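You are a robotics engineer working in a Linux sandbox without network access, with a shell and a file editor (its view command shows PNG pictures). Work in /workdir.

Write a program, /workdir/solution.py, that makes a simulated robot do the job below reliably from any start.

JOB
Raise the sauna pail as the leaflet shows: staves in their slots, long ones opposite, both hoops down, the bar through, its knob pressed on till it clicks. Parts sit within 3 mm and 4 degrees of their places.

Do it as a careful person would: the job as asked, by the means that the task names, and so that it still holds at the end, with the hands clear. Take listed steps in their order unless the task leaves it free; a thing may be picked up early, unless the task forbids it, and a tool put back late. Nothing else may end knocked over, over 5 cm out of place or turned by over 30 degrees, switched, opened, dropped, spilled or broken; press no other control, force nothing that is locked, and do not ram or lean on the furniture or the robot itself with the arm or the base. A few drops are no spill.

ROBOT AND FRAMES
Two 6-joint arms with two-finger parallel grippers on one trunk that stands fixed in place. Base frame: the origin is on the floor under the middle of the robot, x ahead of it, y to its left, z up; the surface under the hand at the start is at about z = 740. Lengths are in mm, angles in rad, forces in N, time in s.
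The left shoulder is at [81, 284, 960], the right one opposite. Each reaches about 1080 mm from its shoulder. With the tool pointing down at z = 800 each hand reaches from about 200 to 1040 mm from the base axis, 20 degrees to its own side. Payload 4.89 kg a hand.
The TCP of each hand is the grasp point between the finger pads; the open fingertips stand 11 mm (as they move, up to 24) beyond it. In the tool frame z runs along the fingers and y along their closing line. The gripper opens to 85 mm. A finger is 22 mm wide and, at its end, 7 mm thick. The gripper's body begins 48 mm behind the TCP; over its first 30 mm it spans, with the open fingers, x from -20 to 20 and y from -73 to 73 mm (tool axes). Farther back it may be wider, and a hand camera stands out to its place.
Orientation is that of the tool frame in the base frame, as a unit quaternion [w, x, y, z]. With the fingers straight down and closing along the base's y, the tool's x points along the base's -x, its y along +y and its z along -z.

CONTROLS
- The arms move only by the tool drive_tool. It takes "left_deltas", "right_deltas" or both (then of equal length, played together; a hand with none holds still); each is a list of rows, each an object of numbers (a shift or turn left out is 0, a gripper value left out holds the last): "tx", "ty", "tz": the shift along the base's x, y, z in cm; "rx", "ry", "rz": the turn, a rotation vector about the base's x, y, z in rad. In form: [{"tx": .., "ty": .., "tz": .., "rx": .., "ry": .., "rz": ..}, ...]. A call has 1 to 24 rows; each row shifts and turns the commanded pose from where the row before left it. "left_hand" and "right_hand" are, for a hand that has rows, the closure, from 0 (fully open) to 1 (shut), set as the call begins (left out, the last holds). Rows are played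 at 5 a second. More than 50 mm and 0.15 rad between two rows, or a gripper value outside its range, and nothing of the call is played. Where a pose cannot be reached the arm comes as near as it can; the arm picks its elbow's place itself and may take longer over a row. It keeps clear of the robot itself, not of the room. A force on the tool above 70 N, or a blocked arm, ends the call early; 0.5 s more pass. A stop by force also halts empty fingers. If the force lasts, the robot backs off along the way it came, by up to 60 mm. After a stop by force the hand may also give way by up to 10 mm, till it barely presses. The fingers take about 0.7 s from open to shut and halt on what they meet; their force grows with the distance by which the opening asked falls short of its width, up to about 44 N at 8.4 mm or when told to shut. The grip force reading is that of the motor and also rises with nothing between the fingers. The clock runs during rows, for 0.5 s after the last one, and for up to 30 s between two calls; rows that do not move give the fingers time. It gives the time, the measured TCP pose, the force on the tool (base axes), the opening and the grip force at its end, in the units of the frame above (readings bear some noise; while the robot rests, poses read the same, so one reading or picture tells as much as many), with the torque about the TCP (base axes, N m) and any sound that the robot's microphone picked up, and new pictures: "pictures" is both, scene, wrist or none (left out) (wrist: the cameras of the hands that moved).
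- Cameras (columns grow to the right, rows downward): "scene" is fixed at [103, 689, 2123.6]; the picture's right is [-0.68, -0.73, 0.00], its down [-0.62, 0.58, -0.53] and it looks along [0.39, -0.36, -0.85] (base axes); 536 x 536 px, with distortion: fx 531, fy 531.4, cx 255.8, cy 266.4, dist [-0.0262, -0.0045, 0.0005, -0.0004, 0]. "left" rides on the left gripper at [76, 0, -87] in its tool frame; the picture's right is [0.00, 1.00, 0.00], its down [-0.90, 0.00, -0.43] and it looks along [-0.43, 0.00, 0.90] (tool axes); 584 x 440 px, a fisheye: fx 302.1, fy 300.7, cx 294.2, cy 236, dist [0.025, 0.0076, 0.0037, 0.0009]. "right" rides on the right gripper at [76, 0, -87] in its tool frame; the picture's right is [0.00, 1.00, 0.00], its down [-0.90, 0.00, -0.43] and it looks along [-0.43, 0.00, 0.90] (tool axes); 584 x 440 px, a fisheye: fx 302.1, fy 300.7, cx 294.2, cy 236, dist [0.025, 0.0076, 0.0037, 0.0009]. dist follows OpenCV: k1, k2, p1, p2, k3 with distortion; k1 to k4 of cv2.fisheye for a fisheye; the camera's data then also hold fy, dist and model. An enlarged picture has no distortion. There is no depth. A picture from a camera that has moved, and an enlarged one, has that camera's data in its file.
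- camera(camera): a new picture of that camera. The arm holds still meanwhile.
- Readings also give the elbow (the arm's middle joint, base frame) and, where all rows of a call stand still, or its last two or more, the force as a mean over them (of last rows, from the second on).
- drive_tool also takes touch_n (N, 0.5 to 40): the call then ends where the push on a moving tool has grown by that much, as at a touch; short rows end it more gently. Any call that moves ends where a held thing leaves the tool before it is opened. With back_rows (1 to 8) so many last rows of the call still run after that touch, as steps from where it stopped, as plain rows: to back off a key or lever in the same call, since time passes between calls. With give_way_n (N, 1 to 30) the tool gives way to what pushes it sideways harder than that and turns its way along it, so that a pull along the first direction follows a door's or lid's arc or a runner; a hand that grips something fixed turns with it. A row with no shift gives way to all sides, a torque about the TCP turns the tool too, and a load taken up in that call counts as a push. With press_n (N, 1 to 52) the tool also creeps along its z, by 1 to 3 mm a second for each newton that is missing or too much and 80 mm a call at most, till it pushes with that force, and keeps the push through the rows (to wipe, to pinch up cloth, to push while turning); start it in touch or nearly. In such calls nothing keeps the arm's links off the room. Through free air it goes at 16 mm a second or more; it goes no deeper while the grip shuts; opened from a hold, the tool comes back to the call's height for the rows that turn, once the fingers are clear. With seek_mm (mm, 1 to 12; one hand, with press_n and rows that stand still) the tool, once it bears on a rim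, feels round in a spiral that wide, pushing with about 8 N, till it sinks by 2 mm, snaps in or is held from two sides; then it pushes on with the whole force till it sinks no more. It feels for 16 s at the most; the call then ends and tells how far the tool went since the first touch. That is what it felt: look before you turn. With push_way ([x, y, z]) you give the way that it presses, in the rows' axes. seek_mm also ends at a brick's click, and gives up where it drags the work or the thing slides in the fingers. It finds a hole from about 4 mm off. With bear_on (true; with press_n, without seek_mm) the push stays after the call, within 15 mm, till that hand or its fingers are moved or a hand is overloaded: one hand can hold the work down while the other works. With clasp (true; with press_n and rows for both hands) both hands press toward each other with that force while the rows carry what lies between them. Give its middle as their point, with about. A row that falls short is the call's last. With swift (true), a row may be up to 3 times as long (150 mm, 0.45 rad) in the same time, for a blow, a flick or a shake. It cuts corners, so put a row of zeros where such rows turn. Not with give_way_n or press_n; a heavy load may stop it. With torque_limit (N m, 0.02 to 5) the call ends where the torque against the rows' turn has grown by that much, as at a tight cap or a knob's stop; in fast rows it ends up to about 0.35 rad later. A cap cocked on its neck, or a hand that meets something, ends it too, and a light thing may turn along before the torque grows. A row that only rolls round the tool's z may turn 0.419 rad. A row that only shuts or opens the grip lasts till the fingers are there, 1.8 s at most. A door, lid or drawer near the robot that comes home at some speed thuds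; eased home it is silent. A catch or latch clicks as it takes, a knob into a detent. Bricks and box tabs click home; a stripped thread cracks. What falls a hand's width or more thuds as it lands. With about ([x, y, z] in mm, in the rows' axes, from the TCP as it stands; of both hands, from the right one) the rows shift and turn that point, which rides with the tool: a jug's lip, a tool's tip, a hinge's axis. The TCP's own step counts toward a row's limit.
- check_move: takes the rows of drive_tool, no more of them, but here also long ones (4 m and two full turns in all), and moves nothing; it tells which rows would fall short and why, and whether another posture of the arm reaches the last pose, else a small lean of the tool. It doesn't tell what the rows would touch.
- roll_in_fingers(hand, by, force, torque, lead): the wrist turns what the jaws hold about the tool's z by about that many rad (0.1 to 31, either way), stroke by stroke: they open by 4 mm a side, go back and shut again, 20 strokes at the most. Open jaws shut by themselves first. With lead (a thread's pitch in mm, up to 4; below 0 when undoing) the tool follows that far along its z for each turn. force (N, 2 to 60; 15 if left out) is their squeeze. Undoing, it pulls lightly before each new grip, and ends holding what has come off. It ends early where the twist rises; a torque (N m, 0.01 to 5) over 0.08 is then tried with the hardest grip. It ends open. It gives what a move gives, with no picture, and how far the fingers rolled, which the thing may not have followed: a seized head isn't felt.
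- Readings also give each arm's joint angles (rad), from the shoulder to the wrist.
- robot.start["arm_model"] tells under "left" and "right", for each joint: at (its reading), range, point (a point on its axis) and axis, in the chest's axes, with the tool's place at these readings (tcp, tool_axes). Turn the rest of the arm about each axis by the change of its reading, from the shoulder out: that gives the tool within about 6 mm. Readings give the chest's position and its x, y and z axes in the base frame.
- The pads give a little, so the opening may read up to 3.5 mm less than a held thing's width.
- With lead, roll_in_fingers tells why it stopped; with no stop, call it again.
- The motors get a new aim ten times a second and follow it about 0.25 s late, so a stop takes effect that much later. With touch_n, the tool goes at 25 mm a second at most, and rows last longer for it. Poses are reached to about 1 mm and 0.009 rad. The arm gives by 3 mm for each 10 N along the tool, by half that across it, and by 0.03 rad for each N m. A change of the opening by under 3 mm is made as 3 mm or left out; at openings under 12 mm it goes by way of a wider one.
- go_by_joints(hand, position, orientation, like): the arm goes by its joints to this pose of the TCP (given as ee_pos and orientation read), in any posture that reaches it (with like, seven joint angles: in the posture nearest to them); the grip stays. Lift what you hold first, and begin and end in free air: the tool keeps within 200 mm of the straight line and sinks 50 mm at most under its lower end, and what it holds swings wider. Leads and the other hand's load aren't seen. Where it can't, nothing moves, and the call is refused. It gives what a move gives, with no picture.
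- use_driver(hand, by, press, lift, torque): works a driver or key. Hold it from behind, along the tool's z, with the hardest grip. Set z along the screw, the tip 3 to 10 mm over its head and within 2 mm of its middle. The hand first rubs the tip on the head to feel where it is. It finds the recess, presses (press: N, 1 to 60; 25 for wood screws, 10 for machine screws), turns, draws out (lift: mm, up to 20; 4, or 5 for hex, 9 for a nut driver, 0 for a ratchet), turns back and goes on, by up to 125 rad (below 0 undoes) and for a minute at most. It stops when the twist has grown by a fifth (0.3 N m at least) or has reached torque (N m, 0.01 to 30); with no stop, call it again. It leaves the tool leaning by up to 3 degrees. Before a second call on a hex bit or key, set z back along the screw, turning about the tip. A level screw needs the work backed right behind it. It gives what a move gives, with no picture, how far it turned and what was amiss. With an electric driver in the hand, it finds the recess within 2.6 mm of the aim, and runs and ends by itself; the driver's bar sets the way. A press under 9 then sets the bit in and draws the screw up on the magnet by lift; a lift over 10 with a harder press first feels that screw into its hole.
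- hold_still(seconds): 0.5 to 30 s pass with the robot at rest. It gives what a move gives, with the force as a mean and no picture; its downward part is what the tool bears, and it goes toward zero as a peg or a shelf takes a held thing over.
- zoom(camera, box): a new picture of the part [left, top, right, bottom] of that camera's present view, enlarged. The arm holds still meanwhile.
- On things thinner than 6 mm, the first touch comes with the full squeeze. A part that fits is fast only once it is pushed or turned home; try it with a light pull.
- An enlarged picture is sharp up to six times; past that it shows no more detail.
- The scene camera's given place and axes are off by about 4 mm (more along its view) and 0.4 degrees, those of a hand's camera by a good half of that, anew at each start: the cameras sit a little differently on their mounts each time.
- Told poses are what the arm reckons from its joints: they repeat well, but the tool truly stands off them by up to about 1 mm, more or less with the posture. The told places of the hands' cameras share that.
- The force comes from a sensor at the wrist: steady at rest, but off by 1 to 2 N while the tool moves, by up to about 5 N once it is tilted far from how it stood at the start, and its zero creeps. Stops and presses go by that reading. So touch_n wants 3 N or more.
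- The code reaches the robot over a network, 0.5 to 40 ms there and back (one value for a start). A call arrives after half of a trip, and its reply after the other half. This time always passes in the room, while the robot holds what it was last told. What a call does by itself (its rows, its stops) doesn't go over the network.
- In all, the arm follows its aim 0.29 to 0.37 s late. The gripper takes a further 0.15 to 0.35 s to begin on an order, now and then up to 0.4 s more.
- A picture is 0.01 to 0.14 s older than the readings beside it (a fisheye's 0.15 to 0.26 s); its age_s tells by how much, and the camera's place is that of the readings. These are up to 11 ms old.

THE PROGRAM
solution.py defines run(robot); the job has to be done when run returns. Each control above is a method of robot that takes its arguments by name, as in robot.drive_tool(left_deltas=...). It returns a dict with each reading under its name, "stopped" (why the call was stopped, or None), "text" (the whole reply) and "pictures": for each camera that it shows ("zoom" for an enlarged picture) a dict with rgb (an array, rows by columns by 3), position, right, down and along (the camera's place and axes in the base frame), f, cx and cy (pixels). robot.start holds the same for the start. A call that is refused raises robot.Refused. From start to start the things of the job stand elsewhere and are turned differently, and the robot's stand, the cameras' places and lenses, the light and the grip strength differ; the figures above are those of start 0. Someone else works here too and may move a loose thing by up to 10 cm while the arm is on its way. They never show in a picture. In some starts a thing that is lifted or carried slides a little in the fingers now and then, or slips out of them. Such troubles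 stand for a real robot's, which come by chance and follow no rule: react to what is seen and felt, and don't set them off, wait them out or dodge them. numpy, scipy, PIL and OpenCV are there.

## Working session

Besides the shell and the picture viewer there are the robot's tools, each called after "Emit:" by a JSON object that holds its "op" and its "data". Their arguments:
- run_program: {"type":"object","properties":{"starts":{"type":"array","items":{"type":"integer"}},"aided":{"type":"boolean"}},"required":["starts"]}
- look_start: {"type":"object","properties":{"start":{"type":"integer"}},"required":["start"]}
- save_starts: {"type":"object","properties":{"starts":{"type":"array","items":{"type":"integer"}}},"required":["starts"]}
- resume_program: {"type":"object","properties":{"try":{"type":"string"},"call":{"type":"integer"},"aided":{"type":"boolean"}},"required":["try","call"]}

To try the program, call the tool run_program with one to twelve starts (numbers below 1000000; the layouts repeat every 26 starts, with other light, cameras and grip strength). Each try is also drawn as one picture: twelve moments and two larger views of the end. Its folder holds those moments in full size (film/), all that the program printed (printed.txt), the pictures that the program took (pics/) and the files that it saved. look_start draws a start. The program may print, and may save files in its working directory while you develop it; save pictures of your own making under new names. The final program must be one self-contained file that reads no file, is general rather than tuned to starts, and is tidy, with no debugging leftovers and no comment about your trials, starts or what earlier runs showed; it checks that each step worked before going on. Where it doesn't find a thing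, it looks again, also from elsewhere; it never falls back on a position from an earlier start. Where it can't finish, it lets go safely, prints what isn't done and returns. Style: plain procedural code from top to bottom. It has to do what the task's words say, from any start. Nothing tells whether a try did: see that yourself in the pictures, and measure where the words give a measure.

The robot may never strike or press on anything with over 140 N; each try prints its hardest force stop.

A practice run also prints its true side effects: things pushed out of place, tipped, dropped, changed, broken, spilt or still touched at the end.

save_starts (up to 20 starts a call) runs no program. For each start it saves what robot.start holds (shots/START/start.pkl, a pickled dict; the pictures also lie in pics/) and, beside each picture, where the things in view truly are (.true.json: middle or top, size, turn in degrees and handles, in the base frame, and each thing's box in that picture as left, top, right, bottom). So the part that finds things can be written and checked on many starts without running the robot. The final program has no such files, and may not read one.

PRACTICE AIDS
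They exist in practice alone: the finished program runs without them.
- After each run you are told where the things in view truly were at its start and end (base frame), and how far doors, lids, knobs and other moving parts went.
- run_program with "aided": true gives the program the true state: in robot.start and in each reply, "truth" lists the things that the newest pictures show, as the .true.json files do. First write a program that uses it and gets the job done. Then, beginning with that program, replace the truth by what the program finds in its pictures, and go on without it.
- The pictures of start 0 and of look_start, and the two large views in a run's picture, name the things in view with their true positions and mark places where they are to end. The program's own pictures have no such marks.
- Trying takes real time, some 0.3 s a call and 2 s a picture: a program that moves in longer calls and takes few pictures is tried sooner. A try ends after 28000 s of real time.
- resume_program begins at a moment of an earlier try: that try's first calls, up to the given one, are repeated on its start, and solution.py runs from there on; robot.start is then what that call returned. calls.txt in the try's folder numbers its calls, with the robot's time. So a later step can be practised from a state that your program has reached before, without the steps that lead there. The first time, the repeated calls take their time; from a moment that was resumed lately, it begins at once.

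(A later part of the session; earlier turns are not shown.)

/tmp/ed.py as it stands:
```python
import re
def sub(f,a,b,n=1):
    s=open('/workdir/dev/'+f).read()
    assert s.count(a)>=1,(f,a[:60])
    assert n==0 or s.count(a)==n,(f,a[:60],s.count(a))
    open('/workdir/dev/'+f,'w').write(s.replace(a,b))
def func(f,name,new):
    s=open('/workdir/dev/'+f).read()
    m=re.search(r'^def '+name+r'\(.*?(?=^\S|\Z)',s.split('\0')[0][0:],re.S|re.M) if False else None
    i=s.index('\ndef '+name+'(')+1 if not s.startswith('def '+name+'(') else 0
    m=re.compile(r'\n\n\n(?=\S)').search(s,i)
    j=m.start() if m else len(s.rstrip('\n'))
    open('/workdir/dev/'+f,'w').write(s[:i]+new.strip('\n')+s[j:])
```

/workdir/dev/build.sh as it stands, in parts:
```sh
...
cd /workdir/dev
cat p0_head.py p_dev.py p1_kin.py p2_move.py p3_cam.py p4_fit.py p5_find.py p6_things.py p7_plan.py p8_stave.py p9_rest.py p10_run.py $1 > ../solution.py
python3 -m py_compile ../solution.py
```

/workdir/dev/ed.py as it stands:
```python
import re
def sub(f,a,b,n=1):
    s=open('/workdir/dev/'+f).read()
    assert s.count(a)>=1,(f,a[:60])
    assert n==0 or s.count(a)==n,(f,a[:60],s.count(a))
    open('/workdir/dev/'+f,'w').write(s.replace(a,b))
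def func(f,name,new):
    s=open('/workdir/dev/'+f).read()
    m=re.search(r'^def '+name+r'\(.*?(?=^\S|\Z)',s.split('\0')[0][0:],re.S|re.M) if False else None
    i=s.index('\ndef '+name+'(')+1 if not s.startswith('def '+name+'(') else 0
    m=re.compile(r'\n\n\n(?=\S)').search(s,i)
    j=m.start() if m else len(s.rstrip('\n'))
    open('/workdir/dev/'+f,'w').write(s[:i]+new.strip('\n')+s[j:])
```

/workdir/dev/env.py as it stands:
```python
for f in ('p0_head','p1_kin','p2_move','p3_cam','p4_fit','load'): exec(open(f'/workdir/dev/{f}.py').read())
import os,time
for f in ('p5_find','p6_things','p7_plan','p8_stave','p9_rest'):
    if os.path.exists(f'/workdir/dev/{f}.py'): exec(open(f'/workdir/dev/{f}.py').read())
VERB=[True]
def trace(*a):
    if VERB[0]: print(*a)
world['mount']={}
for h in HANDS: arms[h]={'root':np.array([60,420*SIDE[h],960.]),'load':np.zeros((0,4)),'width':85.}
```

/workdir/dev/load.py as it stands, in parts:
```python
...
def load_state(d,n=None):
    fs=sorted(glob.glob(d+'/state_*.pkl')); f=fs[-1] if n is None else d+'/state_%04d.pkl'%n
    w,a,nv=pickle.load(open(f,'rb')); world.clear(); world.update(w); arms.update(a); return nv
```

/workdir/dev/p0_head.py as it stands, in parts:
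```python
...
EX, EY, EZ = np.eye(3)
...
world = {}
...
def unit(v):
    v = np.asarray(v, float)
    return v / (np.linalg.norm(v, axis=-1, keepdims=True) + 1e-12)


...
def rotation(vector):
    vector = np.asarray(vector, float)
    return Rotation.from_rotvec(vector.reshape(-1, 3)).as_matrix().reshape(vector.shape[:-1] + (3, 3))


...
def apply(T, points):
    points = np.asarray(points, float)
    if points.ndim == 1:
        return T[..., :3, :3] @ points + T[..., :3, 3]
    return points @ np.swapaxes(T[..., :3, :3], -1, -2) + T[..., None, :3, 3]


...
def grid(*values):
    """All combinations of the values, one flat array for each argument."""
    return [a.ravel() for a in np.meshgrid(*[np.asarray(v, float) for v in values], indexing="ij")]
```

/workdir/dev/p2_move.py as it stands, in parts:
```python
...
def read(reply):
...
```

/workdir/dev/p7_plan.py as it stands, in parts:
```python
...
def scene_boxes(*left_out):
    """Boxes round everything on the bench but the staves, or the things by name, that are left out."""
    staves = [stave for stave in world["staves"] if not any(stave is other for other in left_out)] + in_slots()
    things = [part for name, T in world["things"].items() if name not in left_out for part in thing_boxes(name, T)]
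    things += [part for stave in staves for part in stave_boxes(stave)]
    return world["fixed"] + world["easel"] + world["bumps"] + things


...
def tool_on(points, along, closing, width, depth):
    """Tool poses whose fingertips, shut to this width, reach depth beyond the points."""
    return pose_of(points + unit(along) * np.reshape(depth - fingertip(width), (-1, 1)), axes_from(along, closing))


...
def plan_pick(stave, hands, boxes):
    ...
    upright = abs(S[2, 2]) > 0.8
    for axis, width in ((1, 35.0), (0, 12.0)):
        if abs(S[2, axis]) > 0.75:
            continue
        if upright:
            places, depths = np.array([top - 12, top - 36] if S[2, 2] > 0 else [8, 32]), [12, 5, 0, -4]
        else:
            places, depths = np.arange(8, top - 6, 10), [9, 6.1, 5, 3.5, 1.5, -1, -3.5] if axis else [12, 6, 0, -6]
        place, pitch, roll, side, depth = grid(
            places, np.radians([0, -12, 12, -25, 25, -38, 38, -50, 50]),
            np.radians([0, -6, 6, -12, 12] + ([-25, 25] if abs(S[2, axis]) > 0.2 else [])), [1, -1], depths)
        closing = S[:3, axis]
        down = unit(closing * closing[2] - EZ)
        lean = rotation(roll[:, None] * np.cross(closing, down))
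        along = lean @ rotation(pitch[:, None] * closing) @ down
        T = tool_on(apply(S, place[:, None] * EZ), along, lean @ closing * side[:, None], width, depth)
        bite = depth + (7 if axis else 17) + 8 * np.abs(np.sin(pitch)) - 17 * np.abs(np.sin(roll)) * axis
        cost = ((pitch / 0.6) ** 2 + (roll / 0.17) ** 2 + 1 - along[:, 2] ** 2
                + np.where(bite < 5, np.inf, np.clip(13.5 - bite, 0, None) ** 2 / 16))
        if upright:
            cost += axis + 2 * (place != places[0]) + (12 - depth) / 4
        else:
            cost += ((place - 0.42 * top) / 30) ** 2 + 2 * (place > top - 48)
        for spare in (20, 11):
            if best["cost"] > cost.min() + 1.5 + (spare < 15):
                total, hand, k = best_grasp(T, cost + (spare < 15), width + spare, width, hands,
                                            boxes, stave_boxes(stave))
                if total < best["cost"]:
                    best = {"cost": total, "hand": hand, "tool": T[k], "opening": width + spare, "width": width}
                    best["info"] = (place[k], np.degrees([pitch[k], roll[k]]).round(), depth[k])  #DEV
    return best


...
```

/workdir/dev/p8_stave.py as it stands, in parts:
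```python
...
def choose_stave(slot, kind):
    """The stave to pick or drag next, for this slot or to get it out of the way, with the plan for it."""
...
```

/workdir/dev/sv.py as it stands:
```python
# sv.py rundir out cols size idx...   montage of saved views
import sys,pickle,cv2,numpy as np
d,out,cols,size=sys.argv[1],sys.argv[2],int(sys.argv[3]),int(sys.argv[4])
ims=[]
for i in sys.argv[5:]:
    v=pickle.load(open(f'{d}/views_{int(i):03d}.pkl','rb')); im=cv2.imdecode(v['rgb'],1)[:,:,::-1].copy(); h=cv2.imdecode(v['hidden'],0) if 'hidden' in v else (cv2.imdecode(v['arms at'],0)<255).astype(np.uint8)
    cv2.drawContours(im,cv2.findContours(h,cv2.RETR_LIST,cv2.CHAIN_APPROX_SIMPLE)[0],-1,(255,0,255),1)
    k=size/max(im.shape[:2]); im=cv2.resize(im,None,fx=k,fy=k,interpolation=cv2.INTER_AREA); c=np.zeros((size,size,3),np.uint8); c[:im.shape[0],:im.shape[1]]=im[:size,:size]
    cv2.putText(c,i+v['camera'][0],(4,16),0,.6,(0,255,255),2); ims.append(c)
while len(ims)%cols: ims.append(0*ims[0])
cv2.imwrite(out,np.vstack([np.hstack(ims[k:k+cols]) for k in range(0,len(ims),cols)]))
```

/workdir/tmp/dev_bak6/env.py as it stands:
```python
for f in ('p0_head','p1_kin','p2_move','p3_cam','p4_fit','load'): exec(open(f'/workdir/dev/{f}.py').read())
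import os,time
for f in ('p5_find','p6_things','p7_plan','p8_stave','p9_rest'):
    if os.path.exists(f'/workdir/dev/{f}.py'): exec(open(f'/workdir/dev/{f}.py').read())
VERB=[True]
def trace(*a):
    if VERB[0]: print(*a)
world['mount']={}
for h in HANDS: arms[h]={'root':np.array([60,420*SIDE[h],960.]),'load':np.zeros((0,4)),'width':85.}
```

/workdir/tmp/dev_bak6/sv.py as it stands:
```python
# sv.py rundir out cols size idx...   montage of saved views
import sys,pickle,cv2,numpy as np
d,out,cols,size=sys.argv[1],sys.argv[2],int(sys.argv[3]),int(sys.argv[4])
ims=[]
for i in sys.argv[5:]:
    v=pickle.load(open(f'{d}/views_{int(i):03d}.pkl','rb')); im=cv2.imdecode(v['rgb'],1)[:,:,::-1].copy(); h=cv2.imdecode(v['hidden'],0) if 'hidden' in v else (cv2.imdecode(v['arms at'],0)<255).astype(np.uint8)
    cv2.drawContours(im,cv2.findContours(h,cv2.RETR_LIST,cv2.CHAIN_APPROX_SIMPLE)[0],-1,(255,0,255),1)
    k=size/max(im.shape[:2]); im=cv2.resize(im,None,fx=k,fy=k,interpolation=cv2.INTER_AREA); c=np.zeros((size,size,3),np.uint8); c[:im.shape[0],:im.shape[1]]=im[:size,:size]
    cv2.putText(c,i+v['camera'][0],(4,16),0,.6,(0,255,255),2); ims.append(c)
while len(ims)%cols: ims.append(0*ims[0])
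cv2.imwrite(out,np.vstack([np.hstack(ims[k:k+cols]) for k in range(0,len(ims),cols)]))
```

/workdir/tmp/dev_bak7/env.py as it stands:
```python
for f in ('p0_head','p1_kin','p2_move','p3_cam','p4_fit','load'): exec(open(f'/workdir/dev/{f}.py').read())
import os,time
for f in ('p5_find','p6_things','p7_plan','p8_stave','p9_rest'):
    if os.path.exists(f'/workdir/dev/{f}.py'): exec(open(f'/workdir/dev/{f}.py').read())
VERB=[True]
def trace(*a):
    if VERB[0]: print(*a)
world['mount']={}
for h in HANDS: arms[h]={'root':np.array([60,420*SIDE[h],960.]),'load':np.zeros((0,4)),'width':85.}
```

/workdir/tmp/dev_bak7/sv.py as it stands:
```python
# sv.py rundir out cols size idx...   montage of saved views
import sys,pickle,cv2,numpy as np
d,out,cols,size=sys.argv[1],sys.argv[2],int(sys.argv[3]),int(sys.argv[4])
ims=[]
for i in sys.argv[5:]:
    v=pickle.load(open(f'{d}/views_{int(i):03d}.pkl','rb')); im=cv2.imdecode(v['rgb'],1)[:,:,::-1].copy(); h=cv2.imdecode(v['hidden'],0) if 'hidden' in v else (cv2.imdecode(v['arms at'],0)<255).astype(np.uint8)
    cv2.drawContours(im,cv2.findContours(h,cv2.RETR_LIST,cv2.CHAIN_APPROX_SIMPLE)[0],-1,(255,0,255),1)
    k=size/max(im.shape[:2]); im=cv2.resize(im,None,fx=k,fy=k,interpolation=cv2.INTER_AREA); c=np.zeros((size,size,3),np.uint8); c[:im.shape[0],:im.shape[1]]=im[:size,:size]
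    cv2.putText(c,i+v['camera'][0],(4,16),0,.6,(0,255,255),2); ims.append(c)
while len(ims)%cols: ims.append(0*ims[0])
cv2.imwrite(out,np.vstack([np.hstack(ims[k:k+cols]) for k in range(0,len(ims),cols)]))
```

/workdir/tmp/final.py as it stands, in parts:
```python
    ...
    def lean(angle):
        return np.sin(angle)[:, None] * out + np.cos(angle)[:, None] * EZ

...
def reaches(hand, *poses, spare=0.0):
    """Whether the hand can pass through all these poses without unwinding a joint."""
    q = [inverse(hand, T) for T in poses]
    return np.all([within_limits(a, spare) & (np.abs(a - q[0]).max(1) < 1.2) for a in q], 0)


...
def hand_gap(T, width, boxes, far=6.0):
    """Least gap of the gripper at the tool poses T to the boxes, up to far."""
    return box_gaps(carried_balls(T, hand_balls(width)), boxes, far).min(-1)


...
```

```bash
cd /workdir && cat > tmp/tl5.py <<'E'
exec(open('/workdir/dev/env.py').read())
d='/workdir/runs/026_start76'; load_state(d,749); world.update(troubles=0,searches=0)
st=pickle.load(open('/workdir/tmp/lean.pkl','rb')); world['staves']=[st]
print(st['pose'].round(2), world['base'][:3,3], world['placed'])
S=st['pose']; boxes=scene_boxes(st)
for place in (97,73,50,30):
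  for pitch in (0,12,25,38):
    row=[]
    for aside in (0,-6,6,-10,10):
      g=[]
      for depth in (12,5,0,-4):
        closing=S[:3,1]; down=unit(closing*closing[2]-EZ)
        for sg in (1,-1):
          for side in (1,-1):
            T=tool_on(apply(S,np.array([aside,0,place])),rotation(np.radians(sg*pitch)*closing)@down,side*closing,35,depth)
            if reaches('left',T)[0] or reaches('right',T)[0]:
                g.append((round(float(min(hand_gap(T,w,boxes)[0] for w in (46,35))),1),depth))
      row.append(max(g) if g else None)
    print(place,pitch,row)
E
python3 tmp/tl5.py; python3 dev/sv.py runs/026_start76 tmp/a.png 3 500 205 206 207
```

```text
[[  0.75  -0.66  -0.08 804.71]
 [  0.65   0.75  -0.07   1.25]
 [  0.1   -0.     0.99 754.67]
 [  0.     0.     0.     1.  ]] [ 760.55 -100.28  764.37] {4: 'long', 12: 'long', 3: 'short', 13: 'short', 14: 'short', 2: 'short', 1: 'short', 15: 'short', 0: 'short', 5: 'short', 6: 'short', 7: 'short', 11: 'short', 10: 'short', 9: 'short'}
97 0 [(-5.6, 12), (-9.6, 12), (-1.7, 12), (-10.1, 12), (2.3, 12)]
97 12 [(-4.6, -4), (-8.6, -4), (0.3, -4), (-9.3, 0), (4.3, -4)]
97 25 [(-3.2, -4), (-7.5, -4), (2.8, -4), (-8.6, -4), (6.0, -4)]
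97 38 [(-14.1, -4), (-12.3, 0), (-15.5, 0), (-11.2, -4), (-16.0, 5)]
73 0 [(-5.9, -4), (-8.8, -4), (-2.1, -4), (-9.6, -4), (1.5, -4)]
73 12 [(-4.4, -4), (-6.1, -4), (0.4, -4), (-9.0, -4), (3.7, -4)]
73 25 [(-2.5, -4), (-4.8, -4), (3.0, -4), (-6.4, -4), (6.0, -4)]
73 38 [(-15.7, 5), (-12.4, -4), (-15.4, -4), (-12.6, 0), (-15.5, 0)]
50 0 [(-14.6, -4), (-20.2, -4), (-8.9, -4), (-23.8, -4), (-7.6, 12)]
50 12 [(-8.7, 5), (-7.5, -4), (-4.3, -4), (-9.3, -4), (-0.3, -4)]
50 25 [(-0.9, -4), (-5.7, -4), (5.1, -4), (-8.3, -4), (6.0, 0)]
50 38 [(-15.8, 12), (-13.3, -4), (-16.4, 0), (-12.6, -4), (-15.4, -4)]
30 0 [(-13.3, 0), (-19.0, 12), (-7.6, 12), (-22.7, 12), (-9.0, 12)]
30 12 [(-8.2, -4), (-9.9, -4), (-2.2, -4), (-12.9, -4), (1.7, -4)]
30 25 [(1.1, -4), (-4.8, -4), (6.0, -4), (-7.4, -4), (6.0, 5)]
30 38 [(-15.6, 12), (-17.3, 12), (-15.8, 0), (-8.9, 12), (-16.8, -4)]
```

View /workdir/tmp/a.png

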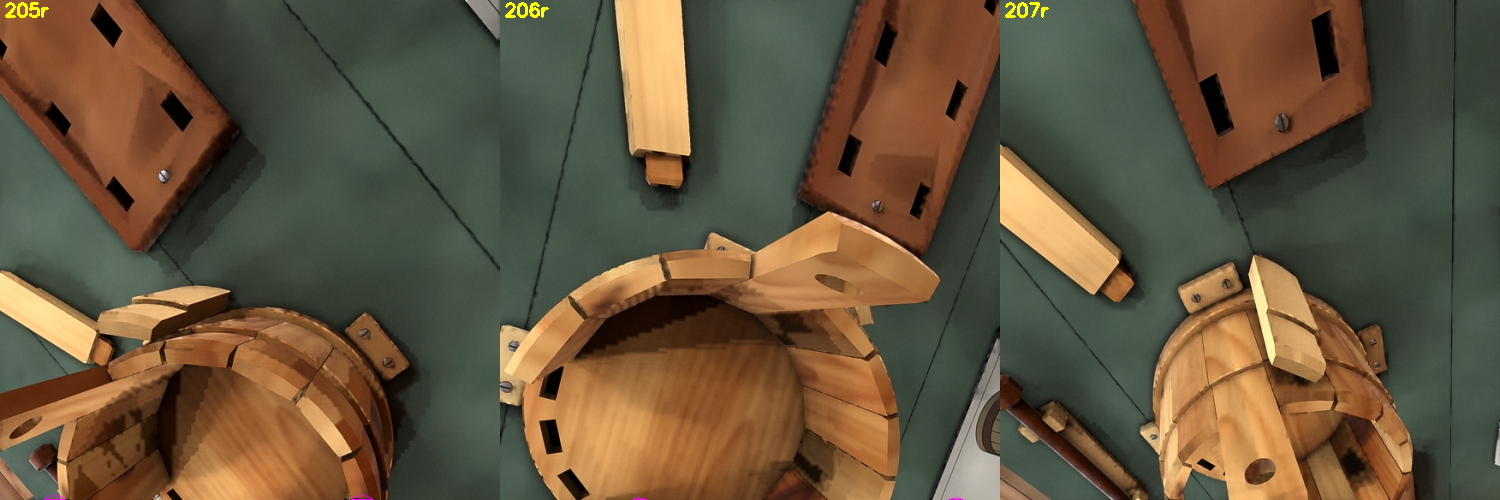

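```bash
cd /workdir && sed -n 288,395p dev/p8_stave.py
```

```text
def take(robot, kind, S, plan, covers=()):
    """Shuts the fingers on the part that is at the pose S, after a last look at it."""
    if not np.isfinite(plan["cost"]):
        raise Trouble("a part can't be taken where it is")
    hand, T = plan["hand"], plan["tool"]
    trace("pick", hand, kind, apply(S, middle_of(kind)), round(plan["cost"], 1), plan.get("info"), plan["opening"])  #DEV
    move(robot, {hand: approach(T)[0]}, {hand: plan["opening"]})
    feel_down(robot, hand, approach(T)[1], 1.0, still=1)
    view, upright = take_view(robot, hand, surroundings(kind, S, 10)), np.abs(S[2, :3]) > 0.7
    spread = np.append(2 - 1.7 * upright, 0.001 + 0.02 * upright)
    found, grade = fit_model(PARTS[kind], S, [view], (4, 2.5, 1.5), int(kind in STAVES), spread, covers)
    drift = apply(found, middle_of(kind)) - apply(S, middle_of(kind))
    trace("   check view", view["n"], round(grade, 2), drift)  #DEV
    if grade < (0.57 if kind in STAVES and world["troubles"] < 4 else 0.4) or length(drift) > 5:
        raise Trouble("the part isn't where it was")
    S, T = pose_of(drift * [1, 1, 0]) @ S, pose_of(drift * [1, 1, 0]) @ T
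    feel_down(robot, hand, approach(T)[2], 1.0)
    if feel_down(robot, hand, T, 4.5):
        go(robot, hand, arms[hand]["aim"] @ shift(z=-2.0))
    set_width(robot, hand, 0)
    world["taken at"] = arms[hand]["pose"]
    hold(hand, kind, between_pads(kind, invert(arms[hand]["pose"]) @ S, plan["width"]), plan["width"])
    trace("   shut", arms[hand]["width"], arms[hand]["force"])  #DEV


def pick_up(robot, kind, S, plan, covers=()):
    take(robot, kind, S, plan, covers)
    hand = plan["hand"]
    if holds(hand):
        go(robot, hand, shift(z=20) @ arms[hand]["aim"], step=7.0)
        go(robot, hand, shift(z=55) @ arms[hand]["aim"], step=20.0)
    if not holds(hand):
        raise Trouble("the part didn't stay in the fingers")


def drag(robot, plan):
    """Presses on a stave with the shut fingertips and draws it along."""
    hand, T = plan["hand"], plan["tool"]
    trace("drag", hand, T[:3, 3], T[:3, 2], plan["way"], round(plan["cost"], 1))  #DEV
    move(robot, {hand: approach(T)[0]}, {hand: 0})
    feel_down(robot, hand, approach(T)[2], 1.0)
    if not 0 < reach_down(robot, hand, T @ shift(z=7), 4.0) < 18:
        raise Trouble("the stave wasn't felt where it was seen")
    go(robot, hand, pose_of(plan["way"]) @ arms[hand]["aim"], step=5.0, press_n=8.0, push_way=[0, 0, -1])
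    trace("   dragged", arms[hand]["pose"][:3, 3], arms[hand]["force"])  #DEV
    back_off(robot, hand)


def park(robot, hand, T):
    """Lays what the hand holds down, with the tool at T."""
    held = arms[hand]["held"]
    if T is None:
        raise Trouble("there is no free place to lay a part down")
    trace("park", hand, T[:3, 3], T[:3, 2], (T @ held["grip"])[:3, 2])  #DEV
    move(robot, {hand: shift(z=70) @ T})
    reach_down(robot, hand, shift(z=-4) @ T, 4.0)
    require_hold(hand)
    if held["kind"] in STAVES:
        world["staves"].append({"kind": held["kind"], "pose": T @ held["grip"], "grade": 0.7})
        world["parked"].append(stave_centre(world["staves"][-1]))
    else:
        world["things"][held["kind"]] = T @ held["grip"]
    set_width(robot, hand, held["width"] + 16)
    forget_load(hand)
    back_off(robot, hand)


# ---------------------------------------------------------------- handing over and standing staves
def hand_over(robot, giver, slot):
    """Passes the stave to the other hand, unless a look at it shows that another grasp is needed."""
    taker = OTHER[giver]
    for grasp, width in next_grasps(giver, slot)[:4]:
        T = meeting_pose(giver, grasp)
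        if T is not None:
            break
    else:
        raise Trouble("the hands found no way to meet")
    planned = T @ arms[giver]["held"]["grip"] @ grasp
    trace("meet", giver, T[:3, 3], T[:3, 2], planned[:3, 2], "grasp", grasp[:3, 3], grasp[:3, 2], width)  #DEV
    move(robot, {giver: T, taker: planned @ shift(z=-60)}, {taker: width + 20}, still=2)
    S = locate_held(robot, giver, taker)
    options = [(S @ grasp, width) for grasp, width in next_grasps(giver, slot)[:12]]
    options = [goal for goal, opening in options if opening == width and reaches(taker, goal, arms[taker]["aim"])[0]
               and length((goal - planned)[:3, 3]) < 25 and length(turn_between(goal, planned)) < 0.45]
    if not options:
        trace("   other grasp needed")  #DEV
        return
    goal = options[0]
    go(robot, taker, goal @ shift(z=-55), goal @ shift(z=-38))
    if reach_down(robot, taker, goal, 6.0) > 3 or not holds(giver):
        go(robot, taker, goal @ shift(z=-60))
        raise Trouble("the second hand didn't get round the stave")
    set_width(robot, taker, 0)
    kind = arms[giver]["held"]["kind"]
    hold(taker, kind, between_pads(kind, invert(arms[taker]["pose"]) @ S, width), width, arms[giver]["held"]["lead"])
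    trace("   taken", arms[taker]["width"], arms[taker]["force"], arms[giver]["force"])  #DEV
    loser = giver if holds(taker) else taker
    opening = (arms[giver]["held"]["width"] if loser == giver else width) + 20
    forget_load(loser)
    set_width(robot, loser, opening)
    go(robot, loser, arms[loser]["aim"] @ shift(z=-70))
    if loser == taker:
        raise Trouble("the second hand didn't get hold of the stave")


def ready_for(hand, slot):
```

```bash
cd /workdir && python3 - <<'E'
import sys; sys.path.insert(0,'/workdir/dev')
from ed import sub
sub('p7_plan.py','''        place, pitch, roll, side, depth = grid(
            places, np.radians([0, -12, 12, -25, 25, -38, 38, -50, 50]),
            np.radians([0, -6, 6, -12, 12] + ([-25, 25] if abs(S[2, axis]) > 0.2 else [])), [1, -1], depths)
        closing = S[:3, axis]
''','''        place, aside, pitch, roll, side, depth = grid(
            places, [0, -7, 7] if upright else [0], np.radians([0, -12, 12, -25, 25, -38, 38, -50, 50]),
            np.radians([0, -6, 6, -12, 12] + ([-25, 25] if abs(S[2, axis]) > 0.2 else [])), [1, -1], depths)
        closing, points = S[:3, axis], apply(S, place[:, None] * EZ) + aside[:, None] * S[:3, 1 - axis]
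''')
sub('p7_plan.py','T = tool_on(apply(S, place[:, None] * EZ), along, lean @ closing * side[:, None], width, depth)','T = tool_on(points, along, lean @ closing * side[:, None], width, depth)')
sub('p7_plan.py','cost += axis + 2 * (place != places[0]) + (12 - depth) / 4','cost += axis + 2 * (place != places[0]) + (12 - depth) / 4 + np.abs(aside) / 4')
sub('p7_plan.py','best["info"] = (place[k], np.degrees([pitch[k], roll[k]]).round(), depth[k])','best["info"] = (place[k], np.degrees([pitch[k], roll[k]]).round(), depth[k], aside[k])')
E
cat dev/build.sh; cat dev/env.py; cat > tmp/tl6.py <<'E'
exec(open('/workdir/dev/env.py').read())
d='/workdir/runs/026_start76'; load_state(d,749); world.update(troubles=0,searches=0)
st=pickle.load(open('/workdir/tmp/lean.pkl','rb')); world['staves']=[st]; world['fresh']=[st]
import time; t=time.time()
s,p=choose_stave(8,'short'); print(time.time()-t, p)
E
python3 tmp/tl6.py; cat dev/e9.py
```

```text
#!/bin/bash
# build.sh [extra part]  -> development solution.py
cd /workdir/dev
cat p0_head.py p_dev.py p1_kin.py p2_move.py p3_cam.py p4_fit.py p5_find.py p6_things.py p7_plan.py p8_stave.py p9_rest.py p10_run.py $1 > ../solution.py
python3 -m py_compile ../solution.py
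for f in ('p0_head','p1_kin','p2_move','p3_cam','p4_fit','load'): exec(open(f'/workdir/dev/{f}.py').read())
import os,time
for f in ('p5_find','p6_things','p7_plan','p8_stave','p9_rest'):
    if os.path.exists(f'/workdir/dev/{f}.py'): exec(open(f'/workdir/dev/{f}.py').read())
VERB=[True]
def trace(*a):
    if VERB[0]: print(*a)
world['mount']={}
for h in HANDS: arms[h]={'root':np.array([60,420*SIDE[h],960.]),'load':np.zeros((0,4)),'width':85.}
0.14018845558166504 {'cost': np.float64(9.596255926293175), 'hand': 'left', 'tool': array([[ -0.68,  -0.64,  -0.36, 808.9 ],
       [ -0.42,   0.74,  -0.53,   8.86],
       [  0.6 ,  -0.21,  -0.77, 865.76],
       [  0.  ,   0.  ,   0.  ,   1.  ]]), 'opening': 55.0, 'width': 35.0, 'info': (np.float64(97.0), array([38., 12.]), np.float64(5.0), np.float64(7.0))}


class Enough(Exception):
    pass


full_run = run
def run(robot):
    import glob, json
    cfg = json.load(open("/workdir/dev/e9.json"))
    for f in sorted(glob.glob("/workdir/runs/%s/state_*.pkl" % cfg.get("dir", "*")))[::-1]:
        w, a, _ = pickle.load(open(f, "rb"))
        if abs(w["clock"] - robot.start["clock"]) < 1 and length(a["left"]["pose"][:3, 3] - robot.start["left_ee_pos"]) < 2: break
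    else:
        print("no state"); return
    world.update(w); arms.update(a)
    if "easel" not in world:
        world["easel"] = [b for b in world["fixed"] if abs(b[1][1] - 216) < 1]; world["fixed"] = [b for b in world["fixed"] if abs(b[1][1] - 216) > 1]
    for k, v in {"bumps": [], "dragged": [], "base in doubt": False}.items(): world.setdefault(k, v)
    read(robot.start)
    exec(cfg.get("code", ""), globals(), {"robot": robot})
    old = next_slot
    def limited():
        if len(world["placed"]) >= len(w0) + cfg.get("slots", 99): raise Enough()
        return old()
    w0 = dict(world["placed"]); globals()["next_slot"] = limited
    globals()["get_ready"] = lambda robot: None
    try:
        if cfg.get("slots", 99): full_run(robot)
    except Enough:
        print("enough")
```

```bash
cd /workdir && echo '{"dir":"026_start76","slots":1}' > dev/e9.json && dev/build.sh e9.py && ls runs/026_start76 | head -40
```

```text
calls.txt
film
film.png
log.txt
pics
printed.txt
solution.py
state_0062.pkl
state_0080.pkl
state_0107.pkl
state_0144.pkl
state_0182.pkl
state_0219.pkl
state_0259.pkl
state_0302.pkl
state_0340.pkl
state_0378.pkl
state_0418.pkl
state_0485.pkl
state_0524.pkl
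state_0564.pkl
state_0602.pkl
state_0707.pkl
state_0749.pkl
views_001.pkl
views_002.pkl
views_003.pkl
views_004.pkl
views_005.pkl
views_006.pkl
views_007.pkl
views_008.pkl
views_009.pkl
views_010.pkl
views_011.pkl
views_012.pkl
views_013.pkl
views_014.pkl
views_015.pkl
views_016.pkl
```

Emit:
{"op": "resume_program", "data": {"try": "026_start76", "call": 749}}

```text
start 76: the program ran to its end; ended at 1850 s after 438 calls; force stops 0; side effects: none; picture: runs/027_start76/film.png
truly, at the start (base frame, mm): long stave middle [791.0, -214.0, 757.0], turned 0.0 degrees; short stave middle [664.0, -463.0, 747.0], turned 86.0 degrees; short stave middle [924.0, -119.0, 747.0], turned -23.0 degrees; short stave middle [803.0, -578.0, 747.0], turned -64.0 degrees; short stave middle [588.0, -566.0, 747.0], turned -96.0 degrees; short stave middle [993.0, -496.0, 747.0], turned -29.0 degrees; short stave middle [697.0, -573.0, 747.0], turned 26.0 degrees; short stave middle [553.0, -260.0, 747.0], turned -47.0 degrees; long stave middle [976.0, 353.0, 747.0], turned 96.0 degrees; short stave middle [685.0, 86.0, 747.0], turned -160.0 degrees; short stave middle [912.0, -57.0, 747.0], turned -22.0 degrees; short stave middle [894.0, -5.0, 747.0], turned 70.0 degrees; short stave middle [717.0, 115.0, 747.0], turned 17.0 degrees; short stave middle [968.0, 231.0, 747.0], turned 54.0 degrees; short stave middle [596.0, 134.0, 747.0], turned -19.0 degrees; short stave middle [931.0, 94.0, 747.0], turned 14.0 degrees
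truly, at the end (base frame, mm): long stave middle [760.0, -16.0, 845.0], turned 90.0 degrees; short stave middle [844.0, -100.0, 810.0], turned 1.0 degrees; short stave middle [838.0, -68.0, 810.0], turned 24.0 degrees; short stave middle [683.0, -132.0, 810.0], turned -157.0 degrees; short stave middle [728.0, -23.0, 810.0], turned 113.0 degrees; short stave middle [729.0, -178.0, 810.0], turned -112.0 degrees; short stave middle [683.0, -68.0, 810.0], turned 157.0 degrees; short stave middle [820.0, -159.0, 810.0], turned -45.0 degrees; long stave middle [760.0, -184.0, 845.0], turned -90.0 degrees; short stave middle [701.0, -160.0, 810.0], turned -133.0 degrees; short stave middle [820.0, -41.0, 810.0], turned 46.0 degrees; short stave middle [792.0, -23.0, 810.0], turned 68.0 degrees; short stave middle [676.0, -100.0, 810.0], turned 179.0 degrees; short stave middle [701.0, -41.0, 810.0], turned 135.0 degrees; short stave middle [838.0, -132.0, 810.0], turned -23.0 degrees; short stave middle [793.0, -177.0, 810.0], turned -67.0 degrees
The pail is raised.
```

```bash
cd /workdir; cut -c1-230 runs/027_start76/log.txt | head -70
```

```text
[1177.4|1047|   1] === slot 8 short calls 749
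[1205.0|1095|   4] easel 0.77 [238.   -30.   -24.37] 0.0
[1205.0|1122|  31] survey 1 views 1 [('s', 802.0, -2.0, 803.0, 0.69)]
[1205.0|1124|  33] thing bar 0.7 (array([585.76,   0.37, 759.17]), array([-0.  , -1.  , -0.01])) [0.7  0.51 0.4  0.37] 1
[1205.0|1125|  34] thing knob 0.78 (array([ 723.03, -534.65,  740.62]), array([ 0.01, -0.02,  1.  ])) [0.78 0.67 0.64 0.64] 1
[1205.0|1126|  35] thing wide 0.7 (array([664.45, 313.88, 740.08]), array([ 0.01, -0.  ,  1.  ])) [0.7  0.46 0.  ] 1
[1205.0|1126|  35] thing narrow 0.76 (array([ 672.01, -315.97,  739.24]), array([-0., -0.,  1.])) [0.76 0.56 0.  ] 1
[1247.9|1160|  37] look left [801.87  -1.55] views 25 left 1 [('s', 802.0, -2.0, 803.0, 0.77)]
[1247.9|1160|  37] pick left short [802.03  -1.86 803.01] 8.0 (np.float64(97.0), array([25.,  6.]), np.float64(5.0), np.float64(7.0)) 55.0
[1253.4|1164|  37]    late width left 55.0
[1256.9|1168|  37]    check view 28 0.86 [0.02 0.16 0.01]
[1262.9|1173|  37]    shut 33.5 [-1.2 -1.2  1.1]
[1265.4|1175|  37] meet left [690.55 129.72 914.37] [-0.46 -0.89  0.01] [ 0.14  0.89 -0.43] grasp [ 0.  0. -3.] [0. 0. 1.] 14.0
[1273.5|1186|  38] held left right views 29 short 0.73 [-0.9   2.98 10.3 ] [ 0.89 -0.34  0.29] w 33.5 [0.76 0.52 0.55 0.5 ]
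[1278.3|1192|  38]    taken 14.0 [-0.4 -0.3  2.4] [-2.2 -2.   1.4]
[1280.8|1195|  38] meet right [690.55 129.72 974.37] [ 0.25  0.96 -0.14] [-0.25 -0.96  0.14] grasp [ -1.5   0.  104. ] [ 0.  0. -1.] 11.0
[1286.9|1204|  38] held right left views 31 short 0.67 [-0.67 -3.01 -5.72] [-2.41  0.24  0.09] w 14.0 [0.88 0.55 0.51 0.58]
[1291.9|1210|  38]    taken 10.4 [-2.3 -1.8  1.5] [ 0.4 -0.1  2.1]
[1301.1|1226|  40] held left left views 33 short 0.74 [-0.17 10.37 -3.66] [ 7.95 -0.03 -0.  ] w 10.4 [1.04 0.52 0.51 0.45]
[1310.1|1237|  40]       trim [-1.18  0.73  0.  ] [-1.  -0.8  0.2]
[1311.1|1238|  40]       trim [-0.28 -0.07  0.  ] [-1.9 -0.5 -0.3]
[1312.8|1242|  40]    seat 8 (0.0, 0.0) lag [-0.94  0.58  0.  ] at [-0.16  0.4  -0.36] force [1.4 0.4 3.5] 10.4
[1317.3|1252|  40]    stands 8 views 35 0.69 [-0.22  0.58 -0.84]
[1317.3|1252|  40] === wide calls 834
[1319.8|1254|  40]    late width left 85.0
[1325.3|1262|  40] thing wide 0.89 (array([664.52, 312.89, 741.61]), array([-0.01,  0.  ,  1.  ])) [0.89 0.89 0.  ] 37
[1325.3|1262|  40] pick left wide [664.42 312.93 754.11] 0.9 (array([ 0.01, -0.  , -1.  ]), array([-1.  , -0.  , -0.01])) 26.5
[1329.8|1267|  40]    check view 40 0.87 [-0.22 -0.15 -0.04]
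[1335.2|1271|  40]    shut 4.8 [-0.7 -0.6  0.4]
[1337.7|1275|  40] bring wide left 0.7 [710.19 -21.95 902.35] [-0.  0. -1.] [0.43 0.79 1.08 1.87 1.57 1.01]
[1342.0|1282|  40] held left left views 41 wide 0.81 [ 1.15  0.81 -1.59] [0.25 0.63 0.  ] w 5.2 [0.84]
[1344.4|1285|  40]    down 184.0 0.0 [  0.66   0.45 186.03] [-1.3 -1.4  0.4] [ 0.23 -0.11  0.01] 854
[1344.4|1285|  40]       trim [-0.66 -0.44  0.  ] [-1.3 -1.4  0.4]
[1345.5|1286|  40]       trim [0.04 0.26 0.  ] [-0.6 -0.6  0.3]
[1347.1|1288|  40]    down 159.0 0.0 [ -0.05  -0.36 160.33] [-0.5 -0.3 -0.3] [ 0.05 -0.03 -0.02] 856
[1347.1|1288|  40]       trim [0.05 0.36 0.  ] [-0.5 -0.3 -0.3]
[1349.3|1291|  40]    down 119.0 0.0 [ -0.06  -0.27 120.63] [-1.5 -1.8  0.3] [ 0.3  -0.16  0.  ] 857
[1349.3|1291|  40]       trim [0.06 0.27 0.  ] [-1.5 -1.8  0.3]
[1351.2|1293|  40]    down 93.78152415966028 0.0 [ 0.13 -0.18 95.43] [-0.6 -0.9  0. ] [ 0.14 -0.04  0.  ] 858
[1364.6|1309|  41] hoop wide views 43 [(0.28, -1), (0.21, 15), (0.29, 31), (0.59, 47), (0.44, 49), (0.27, 74), (0.2, 97), (0.28, 123), (0.27, 129), (0.26, 147), (0.23, 171)] [ 0.02 -0.21  0.98  0.17 -0.31 46.68]
[1371.1|1315|  41]       trim [1.19 0.04 0.  ] [-1.   0.6  0.6]
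[1372.2|1316|  41]       trim [ 0.59 -0.66  0.  ] [-0.4  1.1  0.7]
[1373.2|1316|  41]       trim [-0.21  0.14  0.  ] [-0.3  1.1  0.7]
[1375.2|1321|  41]    touched right left 21.9 [-0.8  1.   1.5]
[1375.2|1321|  41]    pressed right [157.5  10. ] stroke 30.0 [-0.8  1.   1.5]
[1377.4|1324|  41] === wide calls 875
[1392.6|1340|  42] hoop wide views 47 [(0.59, 0), (0.59, -2), (0.31, 15), (0.19, 43), (0.17, 69), (0.21, 86), (0.19, 99), (0.27, 123), (0.27, 126), (0.29, 143), (0.25, 177)] [ 0.04 -0.    1.   -0.6  -0.1  -1.66]
[1392.6|1340|  42] === narrow calls 884
[1398.7|1348|  42] thing narrow 0.87 (array([ 671.75, -316.43,  738.98]), array([-0.  , -0.01,  1.  ])) [0.87 0.87 0.  ] 51
[1398.7|1348|  43] pick right narrow [ 671.74 -316.49  746.48] 0.8 (array([ 0.  ,  0.01, -1.  ]), array([-1., -0., -0.])) 26.5
[1403.0|1352|  43]    check view 54 0.79 [ 0.41  0.36 -0.15]
[1408.4|1357|  43]    shut 4.4 [0.  0.2 0.3]
[1410.9|1360|  43] bring narrow right 0.5 [ 710.67 -175.95  897.57] [-0.    0.01 -1.  ] [0.16 0.58 1.46 2.04 1.57 0.75]
[1414.9|1367|  43] held right right views 55 narrow 0.69 [ 0.07 -0.45  2.04] [-0.37 -0.36 -0.  ] w 4.4 [0.72]
[1417.5|1370|  43]    down 184.0 0.0 [ -0.02  -0.62 183.6 ] [-0.3  0.   0.5] [-0.04 -0.05  0.04] 903
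[1417.5|1370|  43]       trim [0.02 0.62 0.  ] [-0.3  0.   0.5]
[1418.6|1372|  43]       trim [0.12 0.62 0.  ] [-0.3  0.1  0.7]
[1419.6|1373|  43]       trim [-0.48 -0.18  0.  ] [-0.7  0.   0.3]
[1421.2|1375|  43]    down 159.0 0.0 [ -0.13   0.63 158.13] [-0.5  0.4  0.7] [-0.06 -0.06  0.02] 906
[1421.2|1375|  43]       trim [ 0.13 -0.63  0.  ] [-0.5  0.4  0.7]
[1422.3|1376|  43]       trim [-0.59  0.03  0.  ] [-1.   0.4  0.6]
[1424.7|1380|  43]    down 119.0 0.0 [  0.48  -0.08 118.93] [-0.3  0.8  0.2] [-0.16 -0.02  0.03] 908
[1424.7|1380|  43]       trim [-0.48  0.08  0.  ] [-0.3  0.8  0.2]
[1425.8|1381|  43]    down 110.59193632420849 0.0 [  0.7    0.16 110.6 ] [-0.2  0.6  0.1] [-0.12 -0.03  0.05] 909
[1425.8|1381|  43]       trim [-0.7  -0.17  0.  ] [-0.2  0.6  0.1]
[1426.8|1382|  43]       trim [0.9  0.23 0.  ] [-0.1  0.2  0.3]
[1427.9|1384|  43]       trim [-0.8   0.13  0.  ] [-0.2  0.4 -0.1]
[1443.0|1402|  44] hoop narrow views 57 [(0.62, 73), (0.62, 73), (0.32, 84), (0.21, 102), (0.23, 115), (0.26, 121), (0.27, 128), (0.26, 136), (0.29, 151), (0.24, 157), (0.22, 178)] [-0.    0.01  1.    0.62 -0.32 72.62]
[1443.0|1402|  44] === bar calls 922
[1467.5|1428|  46] base views 61 0.78 [0.28 0.   0.92] deg 0.14 [0.51 0.53 0.53 0.55 0.66 0.78 0.76 0.56 0.55 0.54 0.52]
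```

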